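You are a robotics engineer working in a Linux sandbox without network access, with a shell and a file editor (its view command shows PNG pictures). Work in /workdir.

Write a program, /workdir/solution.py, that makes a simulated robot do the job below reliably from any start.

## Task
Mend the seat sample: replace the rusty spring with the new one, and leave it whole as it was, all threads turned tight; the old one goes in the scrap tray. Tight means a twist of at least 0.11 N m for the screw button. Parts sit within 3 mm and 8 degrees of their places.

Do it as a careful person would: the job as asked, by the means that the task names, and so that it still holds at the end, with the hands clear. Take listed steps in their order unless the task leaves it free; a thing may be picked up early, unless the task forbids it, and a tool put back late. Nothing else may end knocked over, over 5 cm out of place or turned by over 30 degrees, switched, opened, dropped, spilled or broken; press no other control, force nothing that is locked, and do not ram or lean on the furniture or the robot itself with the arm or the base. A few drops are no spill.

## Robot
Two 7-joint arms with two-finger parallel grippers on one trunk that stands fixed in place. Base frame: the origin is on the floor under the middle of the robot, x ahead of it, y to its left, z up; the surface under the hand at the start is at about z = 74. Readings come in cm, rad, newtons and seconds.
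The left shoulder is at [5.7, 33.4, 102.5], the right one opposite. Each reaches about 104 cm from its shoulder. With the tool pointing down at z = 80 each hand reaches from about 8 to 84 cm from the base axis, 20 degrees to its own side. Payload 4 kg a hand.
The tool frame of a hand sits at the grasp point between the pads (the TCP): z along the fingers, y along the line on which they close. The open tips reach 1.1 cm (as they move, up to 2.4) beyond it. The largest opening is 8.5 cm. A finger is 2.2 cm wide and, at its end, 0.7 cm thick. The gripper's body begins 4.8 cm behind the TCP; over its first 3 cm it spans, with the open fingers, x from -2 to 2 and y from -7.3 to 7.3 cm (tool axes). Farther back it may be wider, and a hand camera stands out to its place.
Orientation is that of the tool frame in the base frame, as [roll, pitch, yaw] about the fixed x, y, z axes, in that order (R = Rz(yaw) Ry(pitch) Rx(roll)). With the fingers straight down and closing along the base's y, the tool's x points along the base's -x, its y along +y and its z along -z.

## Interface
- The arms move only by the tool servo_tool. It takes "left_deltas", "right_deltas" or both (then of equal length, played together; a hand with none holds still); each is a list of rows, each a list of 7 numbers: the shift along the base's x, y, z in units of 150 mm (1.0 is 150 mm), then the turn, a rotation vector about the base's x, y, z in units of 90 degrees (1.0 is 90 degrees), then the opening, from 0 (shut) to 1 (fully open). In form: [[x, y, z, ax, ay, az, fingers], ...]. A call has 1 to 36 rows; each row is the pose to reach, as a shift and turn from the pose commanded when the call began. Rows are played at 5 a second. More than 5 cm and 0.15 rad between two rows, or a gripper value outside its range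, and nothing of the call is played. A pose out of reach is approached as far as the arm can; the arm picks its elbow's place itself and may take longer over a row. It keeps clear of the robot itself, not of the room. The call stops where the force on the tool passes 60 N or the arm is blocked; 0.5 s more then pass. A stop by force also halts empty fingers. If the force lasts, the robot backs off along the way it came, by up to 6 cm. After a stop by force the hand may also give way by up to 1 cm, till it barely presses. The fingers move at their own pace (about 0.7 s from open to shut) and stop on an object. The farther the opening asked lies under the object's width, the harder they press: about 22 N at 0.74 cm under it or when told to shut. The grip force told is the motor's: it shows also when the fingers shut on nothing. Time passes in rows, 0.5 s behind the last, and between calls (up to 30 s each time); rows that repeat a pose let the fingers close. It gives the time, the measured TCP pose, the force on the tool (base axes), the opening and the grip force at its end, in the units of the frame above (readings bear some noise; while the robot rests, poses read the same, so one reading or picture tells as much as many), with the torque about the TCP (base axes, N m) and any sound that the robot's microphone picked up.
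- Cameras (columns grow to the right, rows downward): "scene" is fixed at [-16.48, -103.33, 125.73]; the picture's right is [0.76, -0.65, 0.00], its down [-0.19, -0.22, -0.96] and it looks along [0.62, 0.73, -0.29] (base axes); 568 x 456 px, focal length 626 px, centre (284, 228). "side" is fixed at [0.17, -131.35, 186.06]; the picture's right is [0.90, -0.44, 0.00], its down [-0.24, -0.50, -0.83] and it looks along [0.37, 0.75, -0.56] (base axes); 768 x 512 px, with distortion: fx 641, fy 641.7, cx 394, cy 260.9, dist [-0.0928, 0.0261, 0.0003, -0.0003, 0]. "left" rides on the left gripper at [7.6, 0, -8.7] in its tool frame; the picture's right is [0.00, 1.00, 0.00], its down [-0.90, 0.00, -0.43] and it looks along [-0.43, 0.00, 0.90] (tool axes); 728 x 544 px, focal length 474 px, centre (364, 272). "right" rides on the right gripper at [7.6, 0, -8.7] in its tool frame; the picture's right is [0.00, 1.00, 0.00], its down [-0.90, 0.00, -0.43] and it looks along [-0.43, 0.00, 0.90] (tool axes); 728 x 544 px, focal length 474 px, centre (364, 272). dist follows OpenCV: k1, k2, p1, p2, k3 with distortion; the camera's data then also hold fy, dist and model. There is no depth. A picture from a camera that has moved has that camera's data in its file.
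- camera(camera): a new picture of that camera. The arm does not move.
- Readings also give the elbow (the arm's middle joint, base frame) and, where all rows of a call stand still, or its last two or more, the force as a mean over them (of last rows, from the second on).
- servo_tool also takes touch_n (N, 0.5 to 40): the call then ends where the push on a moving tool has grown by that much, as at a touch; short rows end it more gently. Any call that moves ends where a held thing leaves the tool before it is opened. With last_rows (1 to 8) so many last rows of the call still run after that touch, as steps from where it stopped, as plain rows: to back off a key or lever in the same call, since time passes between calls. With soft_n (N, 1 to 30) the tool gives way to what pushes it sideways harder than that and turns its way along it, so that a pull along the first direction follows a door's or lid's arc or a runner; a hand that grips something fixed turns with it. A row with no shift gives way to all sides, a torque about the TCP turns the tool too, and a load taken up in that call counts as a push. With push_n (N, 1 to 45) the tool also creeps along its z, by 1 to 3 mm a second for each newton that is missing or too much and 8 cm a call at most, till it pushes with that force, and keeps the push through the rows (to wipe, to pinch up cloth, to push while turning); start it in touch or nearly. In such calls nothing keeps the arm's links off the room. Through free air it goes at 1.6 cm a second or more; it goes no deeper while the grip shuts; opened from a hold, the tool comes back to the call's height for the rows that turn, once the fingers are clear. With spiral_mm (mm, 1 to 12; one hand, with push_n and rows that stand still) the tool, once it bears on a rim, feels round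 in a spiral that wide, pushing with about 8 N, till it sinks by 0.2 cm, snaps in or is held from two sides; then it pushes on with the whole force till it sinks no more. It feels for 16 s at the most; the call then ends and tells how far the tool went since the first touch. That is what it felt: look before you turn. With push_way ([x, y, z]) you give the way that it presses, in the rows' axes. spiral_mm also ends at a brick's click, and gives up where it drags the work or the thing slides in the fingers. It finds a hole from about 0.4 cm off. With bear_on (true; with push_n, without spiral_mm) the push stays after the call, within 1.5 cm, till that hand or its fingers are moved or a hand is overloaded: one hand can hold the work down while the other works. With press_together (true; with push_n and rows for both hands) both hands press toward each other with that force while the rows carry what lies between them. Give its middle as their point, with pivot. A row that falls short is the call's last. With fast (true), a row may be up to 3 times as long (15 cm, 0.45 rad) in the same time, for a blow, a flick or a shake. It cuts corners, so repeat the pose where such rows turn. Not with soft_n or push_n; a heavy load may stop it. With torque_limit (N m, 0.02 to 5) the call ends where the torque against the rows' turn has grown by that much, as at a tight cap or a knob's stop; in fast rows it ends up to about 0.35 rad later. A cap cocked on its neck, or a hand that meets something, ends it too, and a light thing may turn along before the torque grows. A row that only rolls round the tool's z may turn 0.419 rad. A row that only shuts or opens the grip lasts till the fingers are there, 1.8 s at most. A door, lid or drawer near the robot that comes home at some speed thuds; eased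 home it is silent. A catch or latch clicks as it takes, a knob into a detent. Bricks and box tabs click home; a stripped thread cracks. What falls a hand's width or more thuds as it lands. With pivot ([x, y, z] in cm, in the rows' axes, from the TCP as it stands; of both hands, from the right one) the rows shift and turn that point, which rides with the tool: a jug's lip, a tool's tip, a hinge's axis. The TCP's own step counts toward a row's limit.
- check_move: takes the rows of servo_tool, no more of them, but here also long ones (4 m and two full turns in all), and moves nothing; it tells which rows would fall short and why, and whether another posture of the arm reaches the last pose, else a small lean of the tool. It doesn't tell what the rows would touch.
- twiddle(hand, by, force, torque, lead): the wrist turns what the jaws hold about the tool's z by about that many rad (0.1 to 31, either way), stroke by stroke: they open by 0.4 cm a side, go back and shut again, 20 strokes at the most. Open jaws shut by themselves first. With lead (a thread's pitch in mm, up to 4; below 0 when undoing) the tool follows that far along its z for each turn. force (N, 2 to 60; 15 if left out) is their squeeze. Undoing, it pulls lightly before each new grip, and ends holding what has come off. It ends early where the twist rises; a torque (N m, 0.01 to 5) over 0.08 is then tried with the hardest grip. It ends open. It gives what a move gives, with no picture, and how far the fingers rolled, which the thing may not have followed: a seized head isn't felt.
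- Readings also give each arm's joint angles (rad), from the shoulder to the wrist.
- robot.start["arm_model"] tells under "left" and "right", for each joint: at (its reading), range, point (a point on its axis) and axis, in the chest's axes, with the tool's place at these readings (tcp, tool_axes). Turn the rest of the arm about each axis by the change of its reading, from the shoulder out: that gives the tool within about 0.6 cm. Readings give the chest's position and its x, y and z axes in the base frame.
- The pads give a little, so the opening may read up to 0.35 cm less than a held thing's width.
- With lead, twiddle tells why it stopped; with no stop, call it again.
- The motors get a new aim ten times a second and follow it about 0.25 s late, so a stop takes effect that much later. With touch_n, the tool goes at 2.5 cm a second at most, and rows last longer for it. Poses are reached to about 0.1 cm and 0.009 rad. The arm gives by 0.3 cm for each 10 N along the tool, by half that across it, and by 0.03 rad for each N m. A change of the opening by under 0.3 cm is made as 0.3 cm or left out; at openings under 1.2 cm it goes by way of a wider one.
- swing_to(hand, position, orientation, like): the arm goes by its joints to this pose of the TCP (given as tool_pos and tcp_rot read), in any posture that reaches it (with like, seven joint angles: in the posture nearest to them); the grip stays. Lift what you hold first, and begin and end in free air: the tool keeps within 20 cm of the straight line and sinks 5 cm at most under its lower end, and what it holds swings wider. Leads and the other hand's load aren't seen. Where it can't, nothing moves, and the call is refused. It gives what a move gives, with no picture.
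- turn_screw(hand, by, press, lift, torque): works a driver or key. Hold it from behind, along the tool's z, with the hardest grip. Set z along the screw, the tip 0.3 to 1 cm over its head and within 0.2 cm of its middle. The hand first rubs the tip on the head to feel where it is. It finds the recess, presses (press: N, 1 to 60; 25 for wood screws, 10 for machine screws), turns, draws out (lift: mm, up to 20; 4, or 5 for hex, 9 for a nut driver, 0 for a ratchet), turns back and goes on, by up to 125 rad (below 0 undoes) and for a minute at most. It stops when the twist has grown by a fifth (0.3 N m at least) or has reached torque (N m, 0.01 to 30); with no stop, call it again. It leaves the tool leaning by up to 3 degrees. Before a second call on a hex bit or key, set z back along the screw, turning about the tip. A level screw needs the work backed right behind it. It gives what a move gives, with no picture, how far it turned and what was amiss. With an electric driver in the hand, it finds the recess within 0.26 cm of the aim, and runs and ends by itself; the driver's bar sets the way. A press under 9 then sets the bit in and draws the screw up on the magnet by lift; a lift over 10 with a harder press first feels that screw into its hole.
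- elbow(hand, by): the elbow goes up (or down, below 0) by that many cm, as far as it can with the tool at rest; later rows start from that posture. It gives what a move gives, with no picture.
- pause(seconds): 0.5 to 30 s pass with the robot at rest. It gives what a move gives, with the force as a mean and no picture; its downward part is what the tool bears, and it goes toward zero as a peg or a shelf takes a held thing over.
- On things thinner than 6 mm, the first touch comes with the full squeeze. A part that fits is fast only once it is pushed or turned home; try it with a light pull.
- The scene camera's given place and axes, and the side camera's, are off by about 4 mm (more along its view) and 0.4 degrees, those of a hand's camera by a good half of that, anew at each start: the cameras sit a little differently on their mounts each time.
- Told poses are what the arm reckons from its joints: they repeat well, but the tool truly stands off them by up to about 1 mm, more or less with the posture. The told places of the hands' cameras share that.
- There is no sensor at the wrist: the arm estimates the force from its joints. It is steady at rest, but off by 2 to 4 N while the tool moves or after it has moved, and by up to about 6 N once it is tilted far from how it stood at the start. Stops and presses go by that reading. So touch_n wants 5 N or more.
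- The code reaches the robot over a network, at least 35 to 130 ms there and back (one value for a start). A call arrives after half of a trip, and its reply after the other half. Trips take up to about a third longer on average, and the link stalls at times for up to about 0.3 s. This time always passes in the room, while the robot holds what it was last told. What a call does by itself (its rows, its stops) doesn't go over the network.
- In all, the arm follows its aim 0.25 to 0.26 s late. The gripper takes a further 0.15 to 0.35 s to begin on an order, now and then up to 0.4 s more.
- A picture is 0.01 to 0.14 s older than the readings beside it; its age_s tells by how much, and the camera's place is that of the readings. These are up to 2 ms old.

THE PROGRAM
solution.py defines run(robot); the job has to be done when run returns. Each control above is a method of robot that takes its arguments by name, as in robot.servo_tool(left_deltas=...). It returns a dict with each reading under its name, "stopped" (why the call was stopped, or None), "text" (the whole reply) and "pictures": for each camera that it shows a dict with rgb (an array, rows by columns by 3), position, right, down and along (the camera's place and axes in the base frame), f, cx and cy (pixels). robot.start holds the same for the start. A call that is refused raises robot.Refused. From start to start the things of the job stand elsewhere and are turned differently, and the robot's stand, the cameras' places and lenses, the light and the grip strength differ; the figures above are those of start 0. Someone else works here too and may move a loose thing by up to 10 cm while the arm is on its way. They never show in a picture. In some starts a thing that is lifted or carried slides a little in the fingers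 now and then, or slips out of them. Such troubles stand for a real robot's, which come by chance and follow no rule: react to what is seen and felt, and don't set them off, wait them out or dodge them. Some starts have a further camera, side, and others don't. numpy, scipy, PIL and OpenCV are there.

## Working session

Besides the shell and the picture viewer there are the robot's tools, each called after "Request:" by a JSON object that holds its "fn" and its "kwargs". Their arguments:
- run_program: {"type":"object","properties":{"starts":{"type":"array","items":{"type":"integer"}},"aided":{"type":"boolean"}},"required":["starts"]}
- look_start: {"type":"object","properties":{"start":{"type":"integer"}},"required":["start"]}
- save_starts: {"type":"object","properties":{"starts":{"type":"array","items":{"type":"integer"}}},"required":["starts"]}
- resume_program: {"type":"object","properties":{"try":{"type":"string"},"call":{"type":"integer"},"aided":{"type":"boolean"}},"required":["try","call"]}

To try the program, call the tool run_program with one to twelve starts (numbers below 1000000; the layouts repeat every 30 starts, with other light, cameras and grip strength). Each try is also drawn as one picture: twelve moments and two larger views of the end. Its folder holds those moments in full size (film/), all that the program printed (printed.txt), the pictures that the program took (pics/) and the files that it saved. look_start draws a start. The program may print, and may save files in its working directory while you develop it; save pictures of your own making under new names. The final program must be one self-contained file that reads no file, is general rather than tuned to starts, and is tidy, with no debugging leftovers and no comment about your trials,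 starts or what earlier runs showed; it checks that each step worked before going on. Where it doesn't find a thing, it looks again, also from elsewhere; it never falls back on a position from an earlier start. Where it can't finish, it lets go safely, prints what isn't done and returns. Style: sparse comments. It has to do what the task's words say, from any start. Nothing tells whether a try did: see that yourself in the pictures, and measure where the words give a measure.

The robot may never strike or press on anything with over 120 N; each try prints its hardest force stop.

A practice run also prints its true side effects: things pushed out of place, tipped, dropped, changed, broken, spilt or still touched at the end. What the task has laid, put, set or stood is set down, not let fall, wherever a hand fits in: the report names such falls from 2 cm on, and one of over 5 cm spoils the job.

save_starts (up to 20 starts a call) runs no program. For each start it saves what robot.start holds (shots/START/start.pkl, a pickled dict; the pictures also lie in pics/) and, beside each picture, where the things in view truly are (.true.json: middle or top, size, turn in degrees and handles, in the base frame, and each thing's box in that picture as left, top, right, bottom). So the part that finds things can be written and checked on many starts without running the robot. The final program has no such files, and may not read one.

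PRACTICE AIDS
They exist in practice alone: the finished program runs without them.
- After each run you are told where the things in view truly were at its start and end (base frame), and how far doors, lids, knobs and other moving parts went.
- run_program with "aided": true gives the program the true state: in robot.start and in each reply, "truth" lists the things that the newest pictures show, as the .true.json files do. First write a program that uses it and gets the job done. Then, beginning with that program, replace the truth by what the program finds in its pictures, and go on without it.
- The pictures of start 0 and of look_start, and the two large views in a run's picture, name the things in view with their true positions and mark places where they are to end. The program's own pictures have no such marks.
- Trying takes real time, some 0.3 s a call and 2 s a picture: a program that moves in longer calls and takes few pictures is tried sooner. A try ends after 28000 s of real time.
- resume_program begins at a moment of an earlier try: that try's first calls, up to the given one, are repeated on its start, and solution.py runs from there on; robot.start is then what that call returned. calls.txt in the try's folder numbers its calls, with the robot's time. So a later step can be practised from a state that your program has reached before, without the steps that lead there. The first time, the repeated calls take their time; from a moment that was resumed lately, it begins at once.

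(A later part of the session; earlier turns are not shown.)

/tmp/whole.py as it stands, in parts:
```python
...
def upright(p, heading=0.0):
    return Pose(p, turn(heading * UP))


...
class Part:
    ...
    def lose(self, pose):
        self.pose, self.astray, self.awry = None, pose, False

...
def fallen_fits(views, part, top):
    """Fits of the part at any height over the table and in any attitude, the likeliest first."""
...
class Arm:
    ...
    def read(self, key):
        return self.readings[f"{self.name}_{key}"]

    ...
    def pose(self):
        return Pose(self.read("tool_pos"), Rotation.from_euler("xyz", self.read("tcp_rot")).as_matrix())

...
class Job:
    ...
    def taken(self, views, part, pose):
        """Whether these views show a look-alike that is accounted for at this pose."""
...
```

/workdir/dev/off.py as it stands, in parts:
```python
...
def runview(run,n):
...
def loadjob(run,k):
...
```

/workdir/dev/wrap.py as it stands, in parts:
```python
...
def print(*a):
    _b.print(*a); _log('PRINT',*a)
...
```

```bash
cd /workdir && cat > /tmp/f5.py <<'EOF'
exec(open('/workdir/dev/off.py').read())
from multiprocessing import Pool
jobs=[]
for r in sys.argv[1:]:
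    pics=[]
    for l in open(f'/workdir/runs/{r}/log.txt'):
        m=re.match(r'#(\d+) pic',l)
        if m: pics.append(int(m[1]))
        if l.startswith('==== step'): st=int(l.split()[2])
        m=re.match(r'\s+sighting (.*) n=2',l)
        if m: jobs.append((r,st,m[1],pics[-2:]))
def one(j):
    r,st,name,pics=j; job=loadjob(r,st); part=[p for p in job.parts if p.name==name][0]; views=[runview(r,n) for n in pics]
    part.lose(upright((50,20,99)))
    fits=[f for f in fallen_fits(views,part,job.table.top) if not job.taken(views,part,f.pose)]
    key={'right button':'screw button','left button':'screw button','new spring':'spring'}.get(name,name)
    ts=[t for v in views for t in v.truth if t['name']==key]
    err=lambda f:min([np.linalg.norm(f.pose(part.middle)-t['centre']) for t in ts]+[99])
    good=[f for f in fits if err(f)<1]; bad=[f for f in fits if err(f)>3]
    s=lambda L:f"{L[0].sure:.2f}/{L[0].match:.2f}/{L[0].seen:.1f} {L[0].pose(part.middle).round().astype(int)}" if L else '-'
    return f"{r[9:]} {pics} {name[:8]} true {s(good)} false {s(bad)}"
if __name__=='__main__':
    cv2.setNumThreads(1); seen={}; J=[]
    for j in jobs:
        k=j[:3]; seen[k]=seen.get(k,0)+1
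        if seen[k]<=(7 if '13' in j[0][8:] else 3): J.append(j)
    with Pool(2) as P:
        for l in P.imap(one,J): print(l,flush=True)
EOF
OMP_NUM_THREADS=1 python3 /tmp/f5.py $(cd runs; ls -d 028*)
```

```text
101 [121, 126] right bu true 0.68/0.70/1.0 [59 -1 94] false 0.31/0.39/1.0 [61  2 88]
101 [492, 494] new spri true 0.97/0.98/1.0 [61 16 86] false 0.50/0.54/1.0 [50 21 80]
101 [514, 516] new spri true 0.99/1.00/1.0 [61 38 77] false 0.52/0.58/0.7 [50 22 81]
101 [644, 650] firm foa true 0.83/0.95/1.0 [47 10 78] false 0.00/0.01/0.5 [ 50  20 100]
118 [263, 272] soft foa true 0.91/0.98/1.0 [50 17 76] false 0.04/0.60/0.9 [50 21 75]
118 [285, 292] soft foa true 0.99/0.99/1.0 [52 16 76] false 0.17/0.81/0.9 [52 19 76]
118 [306, 311] soft foa true 0.70/0.88/1.0 [52  9 76] false 0.10/0.76/0.9 [52  5 76]
118 [582, 584] rusty sp true 0.88/0.90/1.0 [61 21 83] false 0.44/0.47/1.0 [59 22 80]
118 [638, 641] new spri true 0.98/0.99/1.0 [52 41 77] false 0.42/0.43/1.0 [48 31 80]
13 [98, 100] right bu true 0.83/0.89/1.0 [ 56 -14  75] false 0.36/0.37/1.0 [56 -6 95]
13 [227, 234] cover pa true 0.98/0.99/1.0 [68 16 75] false 0.14/0.80/0.9 [68 19 75]
13 [444, 450] rusty sp true 0.89/0.93/1.0 [55 11 86] false 0.52/0.55/1.0 [56 10 83]
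13 [478, 485] rusty sp true 0.85/0.89/1.0 [ 43 -16  77] false 0.28/0.33/1.0 [ 42 -16  80]
13 [526, 531] new spri true - false 0.42/0.43/1.0 [68  5 81]
13 [536, 541] new spri true - false 0.50/0.55/0.7 [70  5 78]
13 [548, 553] new spri true - false 0.49/0.56/1.0 [68  4 82]
13 [558, 563] new spri true - false 0.55/0.60/0.7 [60 15 78]
13 [571, 575] new spri true - false 0.43/0.46/1.0 [69  5 81]
13 [580, 586] new spri true - false 0.75/0.77/0.6 [52  1 86]
13 [612, 616] new spri true - false 0.52/0.55/0.4 [52 16 87]
2 [169, 171] left but true 0.61/0.68/1.0 [57 25 94] false 0.37/0.40/1.0 [54 27 90]
2 [190, 192] left but true 0.90/0.93/1.0 [62 37 75] false 0.50/0.54/0.8 [54 27 92]
2 [251, 256] cover pa true 0.98/0.98/1.0 [43 13 75] false 0.12/0.79/0.9 [43 16 75]
2 [415, 419] firm foa true 0.67/0.72/1.0 [48 13 76] false 0.12/0.53/1.0 [48  9 75]
2 [432, 437] firm foa true 0.76/0.89/1.0 [47 19 78] false 0.12/0.16/0.6 [ 50  20 100]
2 [462, 467] firm foa true 0.80/0.94/1.0 [41 13 78] false 0.13/0.72/1.0 [40  9 78]
2 [572, 574] rusty sp true 0.89/0.92/1.0 [56 16 86] false 0.50/0.50/1.0 [52 15 80]
2 [601, 606] rusty sp true 0.90/0.92/1.0 [ 44 -17  77] false 0.45/0.46/1.0 [ 43 -18  80]
28 [201, 212] cover pa true 0.76/0.83/0.9 [60 18 92] false 0.26/0.59/0.9 [59 21 94]
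28 [360, 365] firm foa true 0.93/0.98/1.0 [47 18 78] false 0.08/0.72/1.0 [47 14 78]
28 [540, 542] new spri true - false 0.73/0.81/0.6 [48 30 81]
28 [547, 550] new spri true 0.73/0.75/0.9 [63 44 76] false 0.51/0.56/0.5 [62 30 79]
28 [570, 572] new spri true - false 0.70/0.77/0.6 [48 30 81]
5 [259, 269] soft foa true 0.90/0.97/1.0 [52 19 77] false 0.07/0.70/1.0 [52 15 77]
5 [455, 462] rusty sp true 0.93/0.95/1.0 [65 21 86] false 0.54/0.55/1.0 [66 22 83]
5 [488, 491] rusty sp true 0.81/0.86/1.0 [54 -6 78] false 0.45/0.49/1.0 [54 -7 80]
5 [604, 611] firm foa true 0.84/0.95/1.0 [52 19 78] false 0.23/0.80/0.9 [52 23 79]
5 [788, 791] left but true 0.79/0.84/1.0 [47 48 75] false -
6 [216, 224] cover pa true 0.94/0.98/1.0 [66 18 92] false 0.26/0.59/0.9 [64 21 93]
6 [410, 418] felt pad true 0.58/0.69/1.0 [58 19 75] false 0.13/0.13/0.6 [ 50  20 100]
6 [431, 435] felt pad true 0.79/0.84/1.0 [57 27 77] false 0.20/0.21/0.4 [ 50  20 100]
6 [460, 464] felt pad true 0.79/0.92/1.0 [50 19 80] false 0.14/0.20/0.7 [49 20 99]
6 [514, 516] rusty sp true 0.78/0.84/1.0 [65 21 83] false 0.46/0.50/1.0 [66 19 80]
8 [547, 552] soft foa true 0.98/1.00/1.0 [42 14 76] false 0.11/0.81/0.9 [42 17 77]
8 [682, 684] left but true 0.83/0.89/1.0 [55 39 75] false 0.38/0.46/0.9 [54 28 92]
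```

```bash
cd /workdir && wc -l src/*.py && cat src/a_geom.py src/b_see.py
```

```text
  125 src/a_geom.py
  177 src/b_see.py
  273 src/c_parts.py
  131 src/d_map.py
  264 src/e_arm.py
  773 src/f_job.py
 1743 total
"""Mends the seat sample: buttons off, pads off, springs swapped, pads on, buttons tight.

Lengths are in cm and angles in rad. A part's own frame has its origin in the middle of
its foot, z up and, for long parts, x along its length.
"""
import itertools
from dataclasses import dataclass

import cv2
import numpy as np
from scipy.spatial.transform import Rotation

UP = np.array([0.0, 0.0, 1.0])
HAND_LENGTH = 31.0


def turn(vector):
    return Rotation.from_rotvec(vector).as_matrix()


def turn_vector(matrix):
    return Rotation.from_matrix(matrix).as_rotvec()


def wrap(angle):
    return (angle + np.pi) % (2 * np.pi) - np.pi


def ramp(count):
    return np.arange(1, count + 1) / count


class Pose:
    def __init__(self, p=(0, 0, 0), R=np.eye(3)):
        self.p = np.array(p, float)
        self.R = np.array(R, float)

    def __call__(self, points):
        return np.asarray(points, float) @ self.R.T + self.p

    def __mul__(self, other):
        return Pose(self(other.p), self.R @ other.R)

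    def __add__(self, shift):
        return Pose(self.p + shift, self.R)

    def inverse(self):
        return Pose(-self.p @ self.R, self.R.T)

    @property
    def heading(self):
        return np.arctan2(self.R[1, 0], self.R[0, 0])

    @property
    def tilt(self):
        return np.arccos(min(1.0, abs(self.R[2, 2])))


def upright(p, heading=0.0):
    return Pose(p, turn(heading * UP))


def pitched(angle):
    return Pose(R=turn((0, angle, 0)))


def rolled(angle):
    return Pose(R=turn((angle, 0, 0)))


def leaning(pivot, vector):
    return Pose(pivot, turn(vector)) * Pose(np.negative(pivot))


def pointing_down(p, heading):
    """Tool pose with the fingers straight down and the camera toward the heading."""
    return Pose(p, turn(heading * UP) @ np.diag([1.0, -1.0, -1.0]))


def erect(tool):
    """The tool pose without any large lean."""
    return tool if tool.tilt < 0.25 else pointing_down(tool.p, tool.heading)


def finger_reach(opening):
    """How far the finger tips stand beyond the TCP."""
    return np.sqrt(5.7 ** 2 - (opening / 2 - 0.55) ** 2) - 3.24


def hand_points(opening):
    """Points on the outside of the hand and wrist, in the tool frame."""
    tip, inner = finger_reach(opening), opening / 2
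    half = np.concatenate([
        box((-1.1, 1.1), (inner, inner + 0.75), (tip,)),
        box((-0.7, 0.7), (inner + 1.6,), (tip - 1.2,)),
        box((-2, 2), (inner + 1.0, inner + 2.8), (tip - 3.5,)),
        box((-2, 2), (0, 2.5, 5, 7.3), (-4.8,)),
        box((-4.2, 4.2), (0, 2.5), (-7.5,)),
        box((-10.3, -8, -5.5, 5.5, 8, 10.3), (0, 2.3), (-6.8,)),
        box((-8, -4, 4, 8), (4.8,), (-13.5,)),
    ])
    return np.concatenate([half, half * (1, -1, 1), lathe([(-21, 5.5), (-HAND_LENGTH, 8)], 8)])


def shortfall(points, floor):
    """How far the points must be lifted to keep off the floor."""
    return max(0.0, floor + 0.08 - points[:, 2].min())


def box(xs, ys, zs):
    return np.array([(x, y, z) for x in xs for y in ys for z in zs], float)


def rounded_box(length, width, height, radius):
    corners = box((-1, 1), (-1, 1), (-1, 1))
    ways = box(*[(0, 0.5, 1)] * 3)[1:]
    ways /= np.linalg.norm(ways, axis=1, keepdims=True)
    core = np.array([length, width, height]) / 2 - radius
    return (corners[:, None] * (core + radius * ways)).reshape(-1, 3) + height / 2 * UP


def lathe(profile, count=36):
    angles = np.arange(count) * 2 * np.pi / count
    return np.array([(r * np.cos(a), r * np.sin(a), z) for z, r in profile for a in angles])


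# Colours as ranges of log(red/green), log(blue/green) and brightness, all relative to the table.
COLOURS = {
    "wood": ((-0.12, 0.10), (-0.24, 0.20), (-0.75, 9)),
    "yellow": ((-0.17, 0.14), (-3, -0.33), (-1.4, 9)),
    "pink": ((0.0, 0.32), (0.24, 0.55), (-0.95, 9)),
    "blue": ((-1.2, -0.32), (0.45, 1.1), (-1.3, 9)),
    "green": ((-0.8, -0.28), (-0.25, 0.22), (-1.3, 9)),
    "grey": ((-0.27, -0.06), (0.20, 0.52), (-1.25, 9)),
    "rust": ((0.16, 0.75), (-0.8, 0.05), (-1.9, 9)),
    "red": ((0.36, 2.0), (-0.08, 0.7), (-2.0, 9)),
}


def log_colour(rgb):
    level = np.log(cv2.GaussianBlur(rgb.astype(np.float32), (0, 0), 0.8) + 2)
    return np.dstack([level[..., 0] - level[..., 1], level[..., 2] - level[..., 1], level[..., 1]])


def table_colour(rgb):
    """The commonest warm colour in the picture."""
    colours = log_colour(rgb)[::3, ::3].reshape(-1, 3)
    middle = np.array([0.2, -0.38, 5.1])
    for spread in (1.0, 0.6, 0.6):
        near = (np.abs(colours - middle) < spread * np.array([0.2, 0.22, 0.9])).all(1)
        if near.any():
            middle = np.median(colours[near], axis=0)
    return middle


def sample(image, uv, outside=0):
    uv = uv.astype(np.float32)
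    return cv2.remap(image, uv[..., 0], uv[..., 1], cv2.INTER_LINEAR, borderValue=outside)


class View:
    """A hand camera's picture; mount is the camera's pose in the tool frame."""

    def __init__(self, picture, tool, opening, mount, table):
        self.camera = tool * mount
        self.tool = tool
        self.focal = picture["f"]
        self.centre = np.array([picture["cx"], picture["cy"]]) - 0.5
        self.rgb = cv2.GaussianBlur(picture["rgb"].astype(np.float32), (0, 0), 0.7)
        self.colour = log_colour(picture["rgb"]) - table
        self.masks = {}
        self.glare = (self.rgb.max(2) > 244).astype(np.float32)
        self.open = np.zeros(self.rgb.shape[:2], np.float32)
        self.open[3:-3, 3:-3] = 1
        inner, tip = opening / 2 - 0.03, finger_reach(opening)
        for side in (1, -1):
            for solid in (box((-1.2, 1.25), (inner, inner + 1.0), (tip + 0.1, tip - 3.9)),
                          box((-0.9, 0.9), (inner + 0.5, inner + 1.8), (tip - 0.6, tip - 4.5)),
                          box((-1.0, 1.6), (inner + 0.3, 8.0), (tip - 3.2, -6.0))):
                self.hide(tool(solid * (1, side, 1)))

    def hide(self, points):
        cv2.fillConvexPoly(self.open, cv2.convexHull(self.project(points).astype(np.int32)), 0)

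    def project(self, points):
        local = (points - self.camera.p) @ self.camera.R
        return self.centre + self.focal * local[..., :2] / np.maximum(local[..., 2:], 0.5)

    def mask(self, name):
        if name not in self.masks:
            low, high = np.array(COLOURS[name]).T
            self.masks[name] = ((self.colour > low) & (self.colour < high)).all(2).astype(np.float32)
        return self.masks[name]

    def nearest_edges(self, uv, normals, reach, inside):
        """Signed distance along each normal to the likeliest edge, and that edge's strength.

        inside names the colour behind the edge, or is "dark" for the darker side, or None.
        """
        steps = np.arange(-reach - 4, reach + 4.1, 0.5)
        lines = uv[:, None] + normals[:, None] * steps[:, None]
        along = normals[:, None, ::-1] * (1, -1)
        profile = np.sqrt(sum(sample(self.rgb, lines + k * along) for k in (-1, 0, 1)) / 3)
        change = profile[:, 10:-6] - profile[:, 6:-10]
        strength = np.maximum(change.sum(2), 0) / 1.7 if inside == "dark" else np.linalg.norm(change, axis=2)
        steps = steps[8:-8]
        score = np.minimum(strength, 1.5 + 0.2 * strength) * np.exp(-0.5 * (steps / reach) ** 2)
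        gate = np.ones_like(score)
        if inside in COLOURS:
            match = sample(self.mask(inside), lines)
            maybe = np.maximum(match, 0.5 * sample(self.glare, lines))
            gate = (maybe[:, :-16] + maybe[:, 3:-13]) / 2 * (1 - 0.35 * (match[:, 16:] + match[:, 13:-3]))
        peak = np.zeros(score.shape, bool)
        peak[:, 1:-1] = (strength[:, 1:-1] >= strength[:, :-2]) & (strength[:, 1:-1] > strength[:, 2:])
        rows, best = np.arange(len(uv)), np.argmax(score * gate * peak, axis=1)
        left, top, right = (strength[rows, np.clip(best + k, 0, len(steps) - 1)] for k in (-1, 0, 1))
        between = 0.25 * (right - left) / np.maximum(2 * top - left - right, 1e-6)
        return steps[best] + np.clip(between, -0.25, 0.25), top * (gate * peak)[rows, best]


@dataclass
class Edges:
    """Points on a model's edges, with the next point along each so that the inside lies to its right."""
    points: np.ndarray
    ahead: np.ndarray
    inside: str

    def in_picture(self, view, pose):
        uv = view.project(pose(self.points))
        normals = (view.project(pose(self.ahead)) - uv)[:, ::-1] * (1, -1)
        return uv, normals / (np.linalg.norm(normals, axis=1, keepdims=True) + 1e-9)


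def trace(view, pose, corners, spacing, inside):
    """Edge points at even steps in the picture along the line through the corners."""
    steps = np.diff(view.project(pose(corners)), axis=0)
    run = np.r_[0, np.cumsum(np.linalg.norm(steps, axis=1))]
    count = int(np.clip(run[-1] / spacing, 4, 600))
    at = (np.arange(count) + 0.5) * run[-1] / count
    points, ahead = (np.array([np.interp(at + k, run, c) for c in corners.T]).T for k in (0, 0.3))
    return Edges(points, ahead, inside)


def silhouette(view, pose, solid, inside, spacing=4.0):
    uv = view.project(pose(solid)).astype(np.float32)
    loop = cv2.convexHull(uv, returnPoints=False)[:, 0]
    return trace(view, pose, solid[np.r_[loop, loop[0]]], spacing, inside)


@dataclass
class Fit:
    """match is the share of the edges in view that were found; sure also needs them to fix every direction."""
    pose: Pose
    match: float = 0.0
    sure: float = 0.0
    seen: float = 0.0


def fit(views, start, model, spread, reaches, pivot=(0, 0, 0), width=1.0, masked=True):
    """Moves a model until its edges lie on those in the pictures.

    model(view, pose) lists its Edges. spread is how far off the start may be: shifts along
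    the model's axes, turns about them, and a change of width, the model's scale along y.
    """
    def moved(state, scaled=True):
        x = state * spread
        pose = start * Pose(x[:3] + pivot, turn(x[3:6])) * Pose(np.negative(pivot))
        return pose * Pose(R=np.diag([1, width + x[6], 1])) if scaled else pose

    def misses(state):
        pose = moved(state)
        return np.concatenate([((view.project(pose(points)) - uv) * normals).sum(1)
                               for view, points, uv, normals, _ in found])

    state = np.zeros(7)
    for reach in reaches:
        found, total, pose = [], 0, moved(state)
        for view in views:
            for edges in model(view, pose):
                uv, normals = edges.in_picture(view, pose)
                keep = np.minimum(*(sample(view.open, (uv + k * normals)[None])[0] for k in (-2, 2))) > 0.99
                keep |= not masked
                total += len(uv)
                if keep.any():
                    uv, normals = uv[keep], normals[keep]
                    offset, strength = view.nearest_edges(uv, normals, reach, edges.inside)
                    found.append((view, edges.points[keep], uv + normals * offset[:, None], normals, strength))
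        if not found:
            return Fit(start)
        clear = np.clip(np.concatenate([item[4] for item in found]) / 0.25 - 0.5, 0, 1)
        for scale in np.array([0.5, 0.3, 0.2, 0.15]) * reach + 0.2:
            miss = misses(state)
            slopes = np.array([misses(state + step) - miss for step in np.eye(7) * 1e-3]).T / 1e-3
            trust = clear / (1 + (miss / scale) ** 2) ** 2 / (2 * scale) ** 2
            state -= np.linalg.solve(slopes.T * trust @ slopes + np.eye(7), slopes.T @ (trust * miss) + state)
    good = clear * (np.abs(misses(state)) < 0.65 * reaches[-1])
    ways = np.concatenate([normals @ view.camera.R[:2, :2].T for view, _, _, normals, _ in found])
    ways /= np.linalg.norm(ways, axis=1, keepdims=True) + 1e-9
    worst = np.linalg.eigvals(np.linalg.solve(ways.T @ ways + np.eye(2), ways.T * good @ ways)).real.min()
    return Fit(moved(state, scaled=False), good.mean(), np.sqrt(good.mean() * max(worst, 0)),
               len(good) / total)
```

```bash
cd /workdir && cat src/c_parts.py src/d_map.py src/e_arm.py
```

```text
# Straight edges of the fully open finger on the tool's +y side.
FINGER_EDGES = [
    ((-0.6, 4.25, 1.203), (0.6, 4.25, 1.203), "dark"),
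    ((-1.084, 4.25, -2.2), (-1.084, 4.25, 0.4), "dark"),
    ((1.122, 4.377, 0.4), (1.122, 4.377, -2.5), "dark"),
    ((1.122, 4.89, -2.5), (1.122, 4.89, -0.6), "dark"),
    ((1.122, 4.28, 0.82), (1.122, 4.8, 0.82), None),
    ((1.122, 4.4, -2.549), (1.122, 4.8, -2.549), "dark"),
]
HELD = 1e-4


def finger_model(view, pose):
    return [trace(view, pose, np.array([a, b][::side]) * (1, side, 1), 3.0, inside)
            for side in (1, -1) for a, b, inside in FINGER_EDGES]


def find_mount(view):
    """How the camera must be moved on the hand for the open fingers to appear where they are."""
    edges = [e for e in finger_model(view, view.tool) if e.inside]
    points = np.concatenate([e.points for e in edges])[::2]
    normals = np.concatenate([e.in_picture(view, view.tool)[1] for e in edges])[::2]
    brightness = cv2.GaussianBlur(np.log(view.rgb.sum(2) + 10), (0, 0), 1.5)
    shifts = box(*[np.arange(-0.8, 0.81, 0.08)] * 3)
    uv = view.project(view.tool(points + shifts[:, None]))
    contrast = sample(brightness, uv + 2 * normals) - sample(brightness, uv - 2 * normals)
    start = view.tool * Pose(shifts[np.argmax(np.clip(contrast, -0.3, 0.3).sum(1))])
    spread = (0.3, 0.3, 0.3, 0.005, 0.005, 0.005, 0.001)
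    fingers = fit([view], start, finger_model, spread, (5, 3, 2), masked=False)
    return fingers.pose.inverse() * view.tool if fingers.match > 0.75 else None


class Part:
    """A loose thing. grip is the TCP in its frame, wide the opening to come with and squeeze how far to shut
    under its width. A part that has got away is astray from its last pose, and awry once it is found."""

    reaches, least_match, peek = (20, 10, 5, 3, 2), 0.6, 10 * UP

    def __init__(self, name, colour, solid, grip=(0, 0, 0), wide=0.0, squeeze=0.75):
        self.name, self.colour, self.solid = name, colour, solid
        self.grip, self.wide, self.squeeze = np.array(grip, float), wide, squeeze
        self.height = solid[:, 2].max()
        self.middle = self.height / 2 * UP
        self.pose, self.astray, self.awry = None, None, False

    def lose(self, pose):
        self.pose, self.astray, self.awry = None, pose, False

    def foot(self, pose):
        return pose(self.solid)[:, 2].min()

    def across(self, pose, tool):
        """Its width between the fingers."""
        return np.ptp(pose(self.solid) @ tool.R[:, 1])

    def sits_at(self, seat):
        """Whether its anchors are at the seat's, or no higher over them than its rod or peg allows."""
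        off = np.abs(seat.inverse()(self.pose(self.anchors))) - np.abs(self.anchors)
        return (np.abs(off) < (self.play, self.play, self.rise)).all()

    def standing(self, vector):
        """The pose in which it stands on the origin, turned by this vector."""
        pose = leaning(self.middle, vector)
        return pose + -self.foot(pose) * UP

    def model(self, view, pose):
        return [silhouette(view, pose, self.solid, self.colour)]

    def headings(self):
        return np.radians(np.arange(0, 180, 5))

    def fit_resting(self, views, start, sink=HELD, pitch=HELD):
        return fit(views, start, self.model, (1.0, 1.0, sink, HELD, pitch, 0.1, HELD), self.reaches)

    def fit_between(self, view):
        return self.fit_resting([view], self.pose)


class Tray(Part):
    reaches, least_match, floor = (20, 10, 5, 3), 0.4, 0.4
    walls = [wall * (side, side, 1) for side in (1, -1)
             for wall in (box((4.8, 5.25), (-6.45, 6.45), (0, 2.7)), box((-5.25, 5.25), (6.0, 6.45), (0, 2.7)))]
    walls.append(box((-5, 5), (-6, 6), (0, floor)))

    def __init__(self):
        corners = box((-4.1, 4.1), (-5.3, 5.3), (0,))[:, None] + lathe([(0, 1.15), (2.7, 1.15)], 16)
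        super().__init__("scrap tray", "red", corners.reshape(-1, 3))

    def holds(self, part):
        return (np.abs(self.pose.inverse()(part.pose(part.middle))) < (4.0, 5.0, 4.5)).all()


class Round(Part):
    """core is the point on its axis that comes between the fingers."""

    guesses, tumble, slant_doubt, most_lean = 30, (1, 1, 1, 0.3, 0.3, HELD, HELD), 0.1, 0.75
    attitudes = list(lathe([(0, 1.0), (0, np.pi / 2)], 8)) + [(np.pi, 0, 0)]

    def headings(self):
        return [0.0]

    def grips(self, pose):
        """Tool poses to take it with, each with a cost. A leaning hand can turn it toward upright."""
        axis = pose.R[:, 2]
        headings = np.radians(np.arange(0, 360, 10)) if pose.tilt < 0.1 else np.arctan2(*axis[1::-1]) + (0, np.pi)
        low = pose(self.core)[2] - self.foot(pose) < 0.8
        for heading in headings:
            ahead = upright(pose(self.core), heading)
            tilt = np.arctan2(axis @ ahead.R[:, 0], axis[2])
            for lean in self.most_lean * np.array([0, 0.5, 1, -0.5, -1]):
                cost = 12 * max(0, abs(wrap(tilt - lean)) - self.most_lean) + 4 * abs(lean) + 0.5 * (lean < 0)
                for aside in np.sign(lean) * np.array([0.7, 0.3]) if low and lean else [0]:
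                    yield ahead * pitched(lean) * pointing_down(self.grip - self.core - (aside, 0, 0), 0.0), cost

    def hold(self, grip):
        return grip.inverse() * upright((0, 0, 0), np.arctan2(grip.R[0, 1], -grip.R[1, 1]))

    def best_stand(self, hold):
        """How near to upright the hand can stand it: on its foot, its side or its head."""
        tilt = np.arctan2(hold.R[0, 2], -hold.R[2, 2])
        rest = np.pi / 2 * np.ceil((abs(tilt) - self.most_lean - 0.2) / (np.pi / 2)) * np.sign(tilt)
        return self.standing((0, np.clip(rest, tilt - self.most_lean, tilt + self.most_lean), 0))

    def turned_over(self, pose):
        return pose * leaning(self.middle, (np.pi, 0, 0))

    def likeliest(self, view, pose):
        """Its outline hardly tells which end is which: the hole in its foot does, or else its last pose."""
        if pose.tilt < 0.3:
            pose = upright(pose(self.middle) - self.middle)
        if pose.R[:, 2] @ self.astray.R[:, 2] < -0.5:
            pose = self.turned_over(pose)
        sight = pose.inverse()(view.camera.p) - self.middle
        if abs(sight[2]) < 0.5 * np.linalg.norm(sight):
            return pose
        face = self.height * (sight[2] > 0)
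        inner, outer = (sample(view.colour[..., 2], view.project(pose(lathe([(face, r) for r in radii], 16)))[None])
                        for radii in ((0, 0.15, 0.3, 0.45), (0.9, 1.1)))
        hole = np.percentile(inner, 10) < np.median(outer) - 0.6
        return self.turned_over(pose) if hole == (sight[2] > 0) else pose

    def fit_resting(self, views, start, sink=HELD, pitch=HELD):
        return fit(views, start, self.model, (1.0, 1.0, sink, pitch, pitch, HELD, HELD), self.reaches)

    def slips(self):
        leans = [(0, 0.3, 0), (0, -0.3, 0)] + list(lathe([(0, 0.55)], 8))
        return ([Pose((shift, 0, 0)) for shift in (0.7, -0.7, 1.5, -1.5)]
                + [leaning(self.middle, lean) + (shift, 0, 0) for shift in (0, 0.8, -0.8) for lean in leans])

    def fit_held(self, view, start, opening):
        """The outline shows a lean only roughly, so a small one is taken for none."""
        fits = [fit([view], start, self.model, (0.5, 0.05, 0.3, lean / 2, lean, HELD, HELD), (32,) + self.reaches,
                    self.middle) for lean in (HELD, 0.15)]
        lean = np.linalg.norm(turn_vector(fits[1].pose.R @ start.R.T))
        return fits[1] if lean > 0.05 and fits[1].match > fits[0].match else fits[0]


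class Spring(Round):
    reaches, least_match, core = (20, 10, 6, 4), 0.68, 2.9 * UP
    anchors, play, rise = box((0,), (0,), (0, 5.85)), 0.35, 0.45

    def __init__(self, name, colour):
        profile = [(5.85 * t, 2.07 + 0.395 * np.sin(np.pi * t) ** 0.64) for t in np.linspace(0, 1, 11)]
        super().__init__(name, colour, lathe(profile), (0, 0, 3.8), 6.8, 0.73)


class RustySpring(Spring):
    """As scrap, it need not be stood up."""

    most_lean = 0.0

    def likeliest(self, view, pose):
        return upright(pose(self.middle) - self.middle) if pose.tilt < 0.3 else pose


class Button(Round):
    core = 0.5 * UP
    anchors, play, rise = box((0,), (0,), (0, 1.7)), 0.6, 1.2

    def __init__(self, name, end):
        dome = [(1.72 - 0.715 * t * t, 1.55 * t) for t in (1, 0.92, 0.8, 0.6, 0.4, 0.2)]
        super().__init__(name, "yellow", lathe([(0, 1.55)] + dome), (0, 0, 2.65), 4.6, 0.9)
        self.end, self.turns = end, THREAD_TURNS


class Pad(Part):
    """Held lightly by its middle: a hard squeeze narrows the holes, and a tilted pad wedges on the rods."""

    width, peek = 5.45, np.array([7.0, 0.0, 12.5])
    guesses, tumble, slant_doubt = 4, (1, 1, 1, 0.3, 0.1, 0.1, HELD), 0.0
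    attitudes = [(0.6, 0, 0), (-0.6, 0, 0), (np.pi / 2, 0, 0), (0, 0.25, 0), (0, -0.25, 0)]

    def __init__(self, name, colour, level, height, rounding=0.03):
        super().__init__(name, colour, rounded_box(29.6, self.width, height, rounding), (0, 0, 2.35), 7.0)
        self.level, self.rise = level, ROD_TOP + 0.6 - level
        self.anchors, self.play = box((ROD_AT, -ROD_AT), (0,), (0,)), 0.6

    def grips(self, pose):
        """Tool poses to take it with, each with a cost that grows toward its ends and with a roll against it."""
        roll, pitch, heading = Rotation.from_matrix(pose.R).as_euler("xyz")
        for lean in {0.0, *np.clip(roll, (-0.3, -0.6), (0.3, 0.6))} if abs(roll) < 1.1 else {0.0}:
            frame = upright(pose(self.middle), heading) * pitched(np.clip(pitch, -0.5, 0.5)) * rolled(lean)
            depth = -self.foot(frame.inverse() * pose * Pose(R=np.diag([0, 1, 1])))
            for x in (0, 4, -4, 8, -8, 11, -11, 13.3, -13.3):
                place = frame.inverse()(pose(self.middle + (x, 0, 0))) + max(self.grip[2] - depth, depth - 1.6) * UP
                yield frame * pointing_down(place, 0.0), 0.6 * abs(x) + 4 * abs(roll - lean)

    def presses(self, pose):
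        """Tool poses that put the shut fingertips on an end, each with the way to drag it and a cost."""
        for end, lean, roll in itertools.product((1, -1), (0, 0.3, 0.6), (0, 0.3, -0.3)):
            top = pose(self.middle + (13.3 * end, 0, 0)) + min(self.height / 2 / np.cos(pose.tilt), 2.7) * UP
            tip = upright(top, pose.heading) * pitched(end * lean) * rolled(roll)
            way = upright((0, 0, 0), pose.heading)((end, 0, 0))
            yield tip * pointing_down(finger_reach(0) * UP, 0.0), way, 2 * (lean + abs(roll))

    def hold(self, grip):
        return grip.inverse()

    def best_stand(self, hold):
        """Let go on an edge, it lies down by itself; one that stands on its side is tipped a little."""
        roll = np.arctan2(hold.R[1, 2], -hold.R[2, 2])
        return self.standing((roll * (0 if abs(roll) < 0.15 else 1 if abs(roll) < 1.1 else 0.72), 0, 0))

    def likeliest(self, view, pose):
        """It is the same whichever way round it lies, and its outline shows a roll only roughly."""
        roll, pitch, heading = Rotation.from_matrix(pose.R).as_euler("xyz")
        roll = wrap(2 * roll) / 2
        angles = roll * (abs(roll) > 0.25), pitch * (abs(pitch) > 0.03), heading
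        pose = Pose(pose(self.middle), Rotation.from_euler("xyz", angles).as_matrix())
        return pose * upright(-self.middle, np.pi * (np.cos(heading - 0.5) < 0))

    def fit_resting(self, views, start, sink=HELD, pitch=HELD):
        spread = (1.0, 1.0, sink, HELD, pitch, 0.1, 0.01 if sink == HELD else HELD)
        return fit(views, start, self.model, spread, self.reaches)

    def fit_between(self, view):
        return fit([view], self.pose, self.model, (HELD, 1.0, HELD, HELD, HELD, 0.1, 0.02), self.reaches)

    def slips(self):
        return [leaning(self.middle, (0, sign * angle, 0)) + sign * rise * UP for sign in (1, -1)
                for angle, rise in [(0, 0.5), (0.08, 0), (0.2, 0), (0, 1.0), (0.35, 0)]]

    def fit_held(self, view, start, opening):
        spread = (HELD, 0.1, 0.5, 0.005, 0.1, 0.02, 0.002)
        return fit([view], start, self.model, spread, (32,) + self.reaches, self.middle,
                   min(1.0, (opening - 0.05) / self.width))


# The sample, in a frame on the table under its middle.
ROD_AT, ROD_SHOULDER, ROD_TOP = 12.8, 18.2, 19.4
SLAT_TOP, PEG_TOP, COVER_TOP = 6.2, 7.1, 18.6
SLOTS = (-8.1, -2.7, 2.7, 8.1)
PITCH, THREAD_TURNS = 0.1, 6.1
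BOARD = box((-18, 18), (-5, 5), (0, 2.6))
SLAT = box((-14.8, 14.8), (-2.75, 2.75), (0, SLAT_TOP))
BLOCKS = [box((x - 1.9, x + 1.9), (-2.75, 2.75), (SLAT_TOP, 12.2)) for x in (ROD_AT, -ROD_AT)]
ROD = lathe([(0, 0.35), (ROD_TOP, 0.35)], 8)


def block_model(view, pose):
    return [silhouette(view, pose, block, "green") for block in BLOCKS]


def find_rod(view, guess, covered):
    """The foot of the rod that stands within 3 mm of the guess: where its tip's outline has the most contrast."""
    tip = lathe([(COVER_TOP if covered else 18.25, 0.315), (19.0, 0.325), (19.3, 0.2)], 24)
    edges = silhouette(view, Pose(guess), tip, None, 1.5)
    normals = edges.in_picture(view, Pose(guess))[1]
    feet = guess + box(*[np.arange(-0.3, 0.31, 0.01)] * 2, (0,))
    uv, image = view.project(feet[:, None] + edges.points), np.sqrt(view.rgb)
    contrast = np.linalg.norm(sample(image, uv + 1.2 * normals) - sample(image, uv - 1.2 * normals), axis=2)
    return feet[np.argmax(np.sqrt(contrast).sum(1))]

CELL, CORNER, HIGHEST = 0.5, np.array([15.0, -70.0]), 30
CELLS = CORNER + CELL * np.stack(np.mgrid[:180, :300], -1)


def from_above(view, image, z):
    return sample(image, view.project(np.dstack([CELLS, np.full(CELLS.shape[:2], z)])))


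def disc(radius):
    return cv2.getStructuringElement(cv2.MORPH_ELLIPSE, (2 * int(radius / CELL) + 1,) * 2)


def footprint(points, corner=CORNER, shape=CELLS.shape[:2]):
    cells = np.round(16 * (points[:, :2] - corner)[:, ::-1] / CELL).astype(np.int32)
    return cv2.fillConvexPoly(np.zeros(shape, np.uint8), cv2.convexHull(cells), 1, shift=4)


def distances(blocked):
    return (cv2.distanceTransform((~blocked).astype(np.uint8), cv2.DIST_L2, 5) - 0.5) * CELL


def cell_index(points):
    cells = np.round((points[..., :2] - CORNER) / CELL).astype(int)
    return tuple(np.clip(cells[..., k], 0, CELLS.shape[k] - 1) for k in (0, 1))


def likely_places(views, part, levels, count=4, least=0.5, apart=4.0):
    """Where the part's colour, seen from above, has the part's shape and something else around it."""
    half = int(np.abs(part.solid[:, :2]).max() / CELL) + 12
    kernels = []
    for heading in part.headings():
        inner = footprint(upright((0, 0, 0), heading)(part.solid), -half * CELL, (2 * half + 1,) * 2)
        ring = cv2.dilate(inner, disc(2.5)) - cv2.dilate(inner, disc(1.0))
        kernels.append((heading, inner / inner.sum() - 0.6 * ring / ring.sum()))
    scores, stands = np.zeros(CELLS.shape[:2]), np.zeros(CELLS.shape)
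    for level in levels:
        z = level + part.height / 2
        seen = sum(from_above(view, view.open, z) for view in views)
< truncated lines 313-347 >
...   a camera has seen bare wood, its line of sight was free."""

    def __init__(self):
        self.top = 74.0
        self.heights = np.full(CELLS.shape[:2], float(HIGHEST + 1))

    def carve(self, view):
        wood = cv2.morphologyEx(view.mask("wood"), cv2.MORPH_CLOSE, np.ones((5, 5))) * view.open
        for height in range(HIGHEST + 1):
            free = from_above(view, wood, self.top + height) > 0.5
            self.heights[free] = np.minimum(self.heights[free], height)

    def forget(self, points):
        """Takes a thing off the map because it is kept track of by itself."""
        self.heights[cv2.dilate(footprint(points), disc(2.0)) > 0] = 0

    def room(self, solids):
        """solids are the known things, each as a heading and its points."""
        bare = cv2.morphologyEx((self.heights == 0).astype(np.uint8), cv2.MORPH_OPEN, disc(1.5))
        _, labels, stats, _ = cv2.connectedComponentsWithStats(bare)
        bare = labels == 1 + np.argmax(np.r_[stats[1:, cv2.CC_STAT_AREA], 0])
        along_edge = bare.sum(0) > 20
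        bare[:int(np.median(np.argmax(bare, axis=0)[along_edge] if along_edge.any() else 0))] = False
        before_edge = (np.cumsum(bare, axis=0) == 0) & along_edge
        heights = np.where(before_edge, 0, self.heights)
        for _, points in solids:
            heights = np.maximum(heights, footprint(points) * (points[:, 2].max() - self.top))
        return Room(self.top, bare & (heights == 0), heights, solids)


class Room:
    def __init__(self, top, bare, heights, solids):
        self.top, self.solids = top, solids
        self.to_clutter = distances(~bare)
        self.to_taller = np.array([distances(heights > max(level - 0.3, 0.3)) for level in range(HIGHEST + 1)])

    def on_table(self, points):
        """How far each point lies inside the bare part of the table."""
        return self.to_clutter[cell_index(points)]

    def around(self, points):
        """How far each point lies from anything that may reach up to it."""
        levels = np.clip(points[..., 2] - self.top, 0, HIGHEST).astype(int)
        return self.to_taller[(levels, *cell_index(points))]

    def clearance(self, points):
        """How far all points keep beside or over the known things."""
        gaps = []
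        for heading, solid in self.solids:
            solid, local = solid @ turn(heading * UP), points @ turn(heading * UP)
            gaps.append(np.c_[local - solid.max(0), (solid.min(0) - local)[:, :2]].max(1).min())
        return min(gaps)

    def ease(self, points):
        """A score for how freely a hand with these points fits in."""
        clearance, around = self.clearance(points), self.around(points)
        cramped = np.sum((around < 0.5) & (points[:, 2] > self.top + 20))
        return min(around.min(), 2.5) + 2 * min(clearance, 0.7) - 3 * cramped if clearance > 0.05 else -np.inf

class Setback(Exception):
    """A step went wrong; it may work when it is tried again."""


ARM_FOLDED, ARM_SPAN, WRIST_RANGE = 30.0, 72.7, 2.8
FULLY_OPEN, GUARD = 8.5, 12.0


class Arm:
    def __init__(self, robot, name, readings):
        self.robot, self.name, self.readings = robot, name, readings
        self.side = 1 if name == "left" else -1
        chest = Pose(readings["chest position"], np.transpose(readings["chest axes"]))
        self.shoulder = chest(readings["arm_model"][name]["point"][1])
        self.opening = min(self.width, FULLY_OPEN)
        self.mount, self.wood = None, None
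        self.load, self.hold = None, None
        self.aim = self.pose

    def read(self, key):
        return self.readings[f"{self.name}_{key}"]

    @property
    def width(self):
        return self.read("gripper_width")

    @property
    def pose(self):
        return Pose(self.read("tool_pos"), Rotation.from_euler("xyz", self.read("tcp_rot")).as_matrix())

    @property
    def heading(self):
        """The tool's heading, counted so that it does not wrap within the wrist's range."""
        rough = self.bearing(self.pose.p) - self.side * self.read("joint angles")[6]
        return rough + wrap(self.pose.heading - rough)

    def bearing(self, p):
        return np.arctan2(p[..., 1] - self.shoulder[1], p[..., 0] - self.shoulder[0])

    def slack(self, p):
        """How much reach is left with the tool pointing down at p."""
        return ARM_SPAN - np.linalg.norm(p + HAND_LENGTH * UP - self.shoulder, axis=-1)

    def reaches(self, tool):
        wrist = tool((0, 0, -HAND_LENGTH))
        span = np.linalg.norm(wrist - self.shoulder, axis=-1)
        return ((ARM_FOLDED < span) & (span < ARM_SPAN) & (self.slack(tool.p) > 0)
                & (np.abs(wrap(tool.heading - self.bearing(wrist))) < WRIST_RANGE))

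    def roll_to(self, tool):
        bearing = self.bearing(tool.p)
        return bearing + wrap(tool.heading - bearing) - self.heading

    def drawn_in(self, p):
        """The nearest point at the same height that the tool can reach with ease."""
        out = (p - self.shoulder) * (1, 1, 0)
        most = np.sqrt(ARM_SPAN ** 2 - (p[2] + HAND_LENGTH - self.shoulder[2]) ** 2)
        return p + out * (np.clip(np.linalg.norm(out), ARM_FOLDED + 4, most) / np.linalg.norm(out) - 1)

    def lowered(self, p):
        """The highest point at or under p that the tool can reach."""
        out = min(np.linalg.norm((p - self.shoulder)[:2]), ARM_SPAN)
        most = self.shoulder[2] - HAND_LENGTH + np.sqrt(ARM_SPAN ** 2 - out ** 2)
        return np.r_[p[:2], min(p[2], most)]

    def call(self, control, **arguments):
        reply = getattr(self.robot, control)(**arguments)
        self.readings.update(reply)
        if control in ("twiddle", "swing_to"):
            self.aim = self.pose
        return reply

    def track_aim(self, shift, vector, stopped):
        """Keeps the commanded pose, which is steadier than the measured one but must not drift from it."""
        aim, now = Pose(self.aim.p + shift, turn(vector) @ self.aim.R), self.pose
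        offset, lean = now.p - aim.p, turn_vector(now.R @ aim.R.T)
        share = 1.0 if stopped or np.linalg.norm(offset) > 0.25 or np.linalg.norm(lean) > 0.02 else 0.3
        self.aim = Pose(aim.p + share * offset, turn(share * lean) @ aim.R)

    def play(self, steps, **options):
        """Plays (shift, turn vector) pairs from the pose now commanded. True if it ran to the end."""
        rows = [[*map(float, np.r_[np.divide(shift, 15), np.divide(vector, np.pi / 2)]), self.opening / FULLY_OPEN]
                for shift, vector in steps]
        reply = self.call("servo_tool", **{f"{self.name}_deltas": rows}, **options)
        self.track_aim(*steps[-1], reply["stopped"])
        if self.load and self.read("gripper_force") < 0.3 and self.width < self.opening + 0.04:
            self.lose_load()
        return not reply["stopped"]

    def lose_load(self):
        part, self.load = self.load, None
        part.lose(self.pose * self.hold)
        raise Setback(f"the {part.name} is not in the hand")

    def follow(self, poses, **options):
        return self.play([(pose.p - self.aim.p, turn_vector(pose.R @ self.aim.R.T)) for pose in poses], **options)

    def shift(self, shift, **options):
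        return self.play([(shift, np.zeros(3))], **options)

    def swivel(self):
        """The elbow's angle and distance outward from the upright plane through shoulder and wrist."""
        to_wrist = self.pose((0, 0, -HAND_LENGTH)) - self.shoulder
        across = np.cross(UP, to_wrist) / np.linalg.norm(to_wrist[:2])
        top = np.cross(to_wrist, across) / np.linalg.norm(to_wrist)
        elbow = self.read("elbow") - self.shoulder
        return self.side * np.arctan2(elbow @ across, elbow @ top), self.side * elbow @ across

    def free_roll(self, way):
        """The elbow swings along with a roll; this much roll keeps it from swinging out into the room."""
        return 2 * np.pi if self.side * way > 0 else max(1.1, 1.1 - 5 * self.swivel()[0])

    def mind_elbow(self, inward=np.pi):
        angle, distance = self.swivel()
        if distance > 3 or angle < -inward:
            self.call("elbow", hand=self.name, by=30)

    def twist(self, angle, rise=0.0, **options):
        """Rolls about the upright and rises meanwhile. True if it ran to the end."""
        left = 1.0
        while left * abs(angle) > 0.01:
            share = min(left, self.free_roll(angle) / abs(angle))
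            count = int(share * abs(angle) / 0.41) + 1
            if not self.play([(rise * t * UP, angle * t * UP) for t in share * ramp(count)], **options):
                return False
            left -= share
            self.mind_elbow()
        return True

    def go(self, goal, step=3.5, heading=None, **options):
        """Moves in a straight line, turning to the given heading if any. True if it got there."""
        start, first = self.aim, self.heading + wrap(self.aim.heading - self.heading)
        sweep = wrap(goal.heading - first) if heading is None else heading - first
        lean = turn_vector(start.R.T @ turn(-sweep * UP) @ goal.R)
        count = 1 + int(max(np.linalg.norm(goal.p - start.p) / step, (abs(sweep) + np.linalg.norm(lean)) / 0.125))
        poses = [Pose(start.p + t * (goal.p - start.p), turn(t * sweep * UP) @ start.R @ turn(t * lean))
                 for t in ramp(count)]
        while poses:
            rows = int(min(36, count * min(2.8, self.free_roll(sweep)) / max(abs(sweep), 0.01)))
            if not self.follow(poses[:rows], **options):
                return False
            poses = poses[rows:]
            if heading is not None:
                self.mind_elbow(inward=0.6)
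        return True

    def reach(self, goal, **options):
        """Like go, for moves that must not meet anything."""
        if not (self.go(goal, **options) or self.go(goal, **options)):
            raise Setback(f"the {self.name} hand met something on its way")

    def unwind(self):
        """Swings into the plain posture if the upper arm is twisted or leans back."""
        joints = self.read("joint angles")
        if joints[1] < 0.1 or abs(joints[2]) > 1:
            place = self.shoulder + (35, -10 * self.side, 11)
            bearing = float(self.bearing(place))
            self.call("swing_to", hand=self.name, position=place.tolist(),
                      orientation=[np.pi, 0.0, bearing - self.side * WRIST_RANGE],
                      like=[-self.side * bearing, 0.2, 0.0, 1.4, 0.0, 1.55, WRIST_RANGE])

    def rise(self, height):
        here = self.pose
        if here.p[2] < height - 0.5:
            above = np.r_[here.p[:2], height]
            for p in (self.lowered(above), self.drawn_in(above)):
                if p[2] > self.pose.p[2] + 0.3:
                    self.reach(Pose(p, erect(here).R))

    def travel(self, goal, height):
        """Goes up to the height, across, and down to the goal; it takes a lean only on the way down."""
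        heading = self.bearing(goal.p) + np.clip(wrap(goal.heading - self.bearing(goal.p)), -2.9, 2.9)
        if np.linalg.norm((goal.p - self.pose.p)[:2]) < 0.6 and abs(heading - self.heading) < 0.03:
            return self.reach(goal)
        goal = Pose(goal.p, turn((heading - goal.heading) * UP) @ goal.R)
        above = np.r_[goal.p[:2], max(height, goal.p[2])]
        self.rise(height)
        self.reach(erect(Pose(self.drawn_in(above), goal.R)), heading=heading)
        for stop in (erect(Pose(self.lowered(above), goal.R)), goal):
            if self.pose.p[2] > stop.p[2] + 0.3 and self.slack(stop.p) > -0.1:
                self.reach(stop)

    def fingers(self, opening):
        if abs(opening - self.opening) > 0.05:
            self.opening = opening
            self.shift(np.zeros(3))

    def let_go(self, opening):
        self.load = None
        self.fingers(opening)

    def take(self, part, tool):
        """Shuts the fingers on the part, which this tool pose grips; harder off its middle."""
        grip, width = part.pose.inverse() * tool, part.across(part.pose, tool)
        tight = max(0.0, width - part.squeeze - 0.06 * abs(grip.p[0]))
        self.fingers(tight)
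        for _ in range(6):
            if not isinstance(part, Pad) or self.grips_calmly():
                break
            self.fingers(width + 0.5)
            self.fingers(tight)
        self.load, self.hold = part, part.hold(grip)

    @property
    def awkward(self):
        """Whether the load is held at a slant or off its middle."""
        return self.hold.R[2, 2] > -0.97 or abs(self.hold.p[0]) > 2

    def grips_calmly(self):
        """Foam can flutter between the fingers, and then they do not carry it."""
        calm, widths, forces = zip(*[(self.shift(np.zeros(3)), self.width, self.read("gripper_force"))
                                     for _ in range(4)][1:])
        return all(calm) and np.ptp(widths) < 0.1 and min(forces) > max(1.2, 0.5 * max(forces))

    def look(self, past_load=True):
        reply = self.call("camera", camera=self.name)
        picture = reply["pictures"][self.name]
        if self.mount is None:
            axes = np.transpose([picture[key] for key in ("right", "down", "along")])
            self.mount = self.pose.inverse() * Pose(picture["position"], axes)
            self.wood = table_colour(picture["rgb"])
        view = View(picture, self.pose, self.width, self.mount, self.wood)
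        if self.load and past_load:
            view.hide((self.pose * self.hold)(self.load.solid))
        return view

    def see_hold(self):
        """Sees how the load sits in the fingers now. Returns the view, or None if that stays unclear."""
        view, part = self.look(past_load=False), self.load
        best = part.fit_held(view, view.tool * self.hold, self.width)
        for slip in part.slips():
            if best.match > 0.72:
                break
            slipped = part.fit_held(view, view.tool * self.hold * slip, self.width)
            if slipped.match > max(0.72, best.match + 0.15):
                best = slipped
        if best.match > 0.45:
            self.hold = view.tool.inverse() * best.pose
            return view

    def check_hold(self):
        view = self.see_hold()
        if not view:
            raise Setback(f"the {self.load.name} does not sit right in the hand")
        return view

    def tool_for(self, pose):
        """The tool pose that puts the load at this pose."""
        return pose * self.hold.inverse()

    def tool_over(self, pose):
        """Like tool_for, but higher by as much as the fingers would stand out below the load."""
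        tool = self.tool_for(pose)
        return tool + shortfall(tool(hand_points(self.width)), self.load.foot(pose)) * UP

    def tug(self):
        """Pulls lightly upward and back. True if what the fingers grip held fast."""
        before = self.pose.p[2]
        self.shift(0.3 * UP)
        fast = self.pose.p[2] - before < 0.17
        self.shift(-0.3 * UP)
        return fast
```

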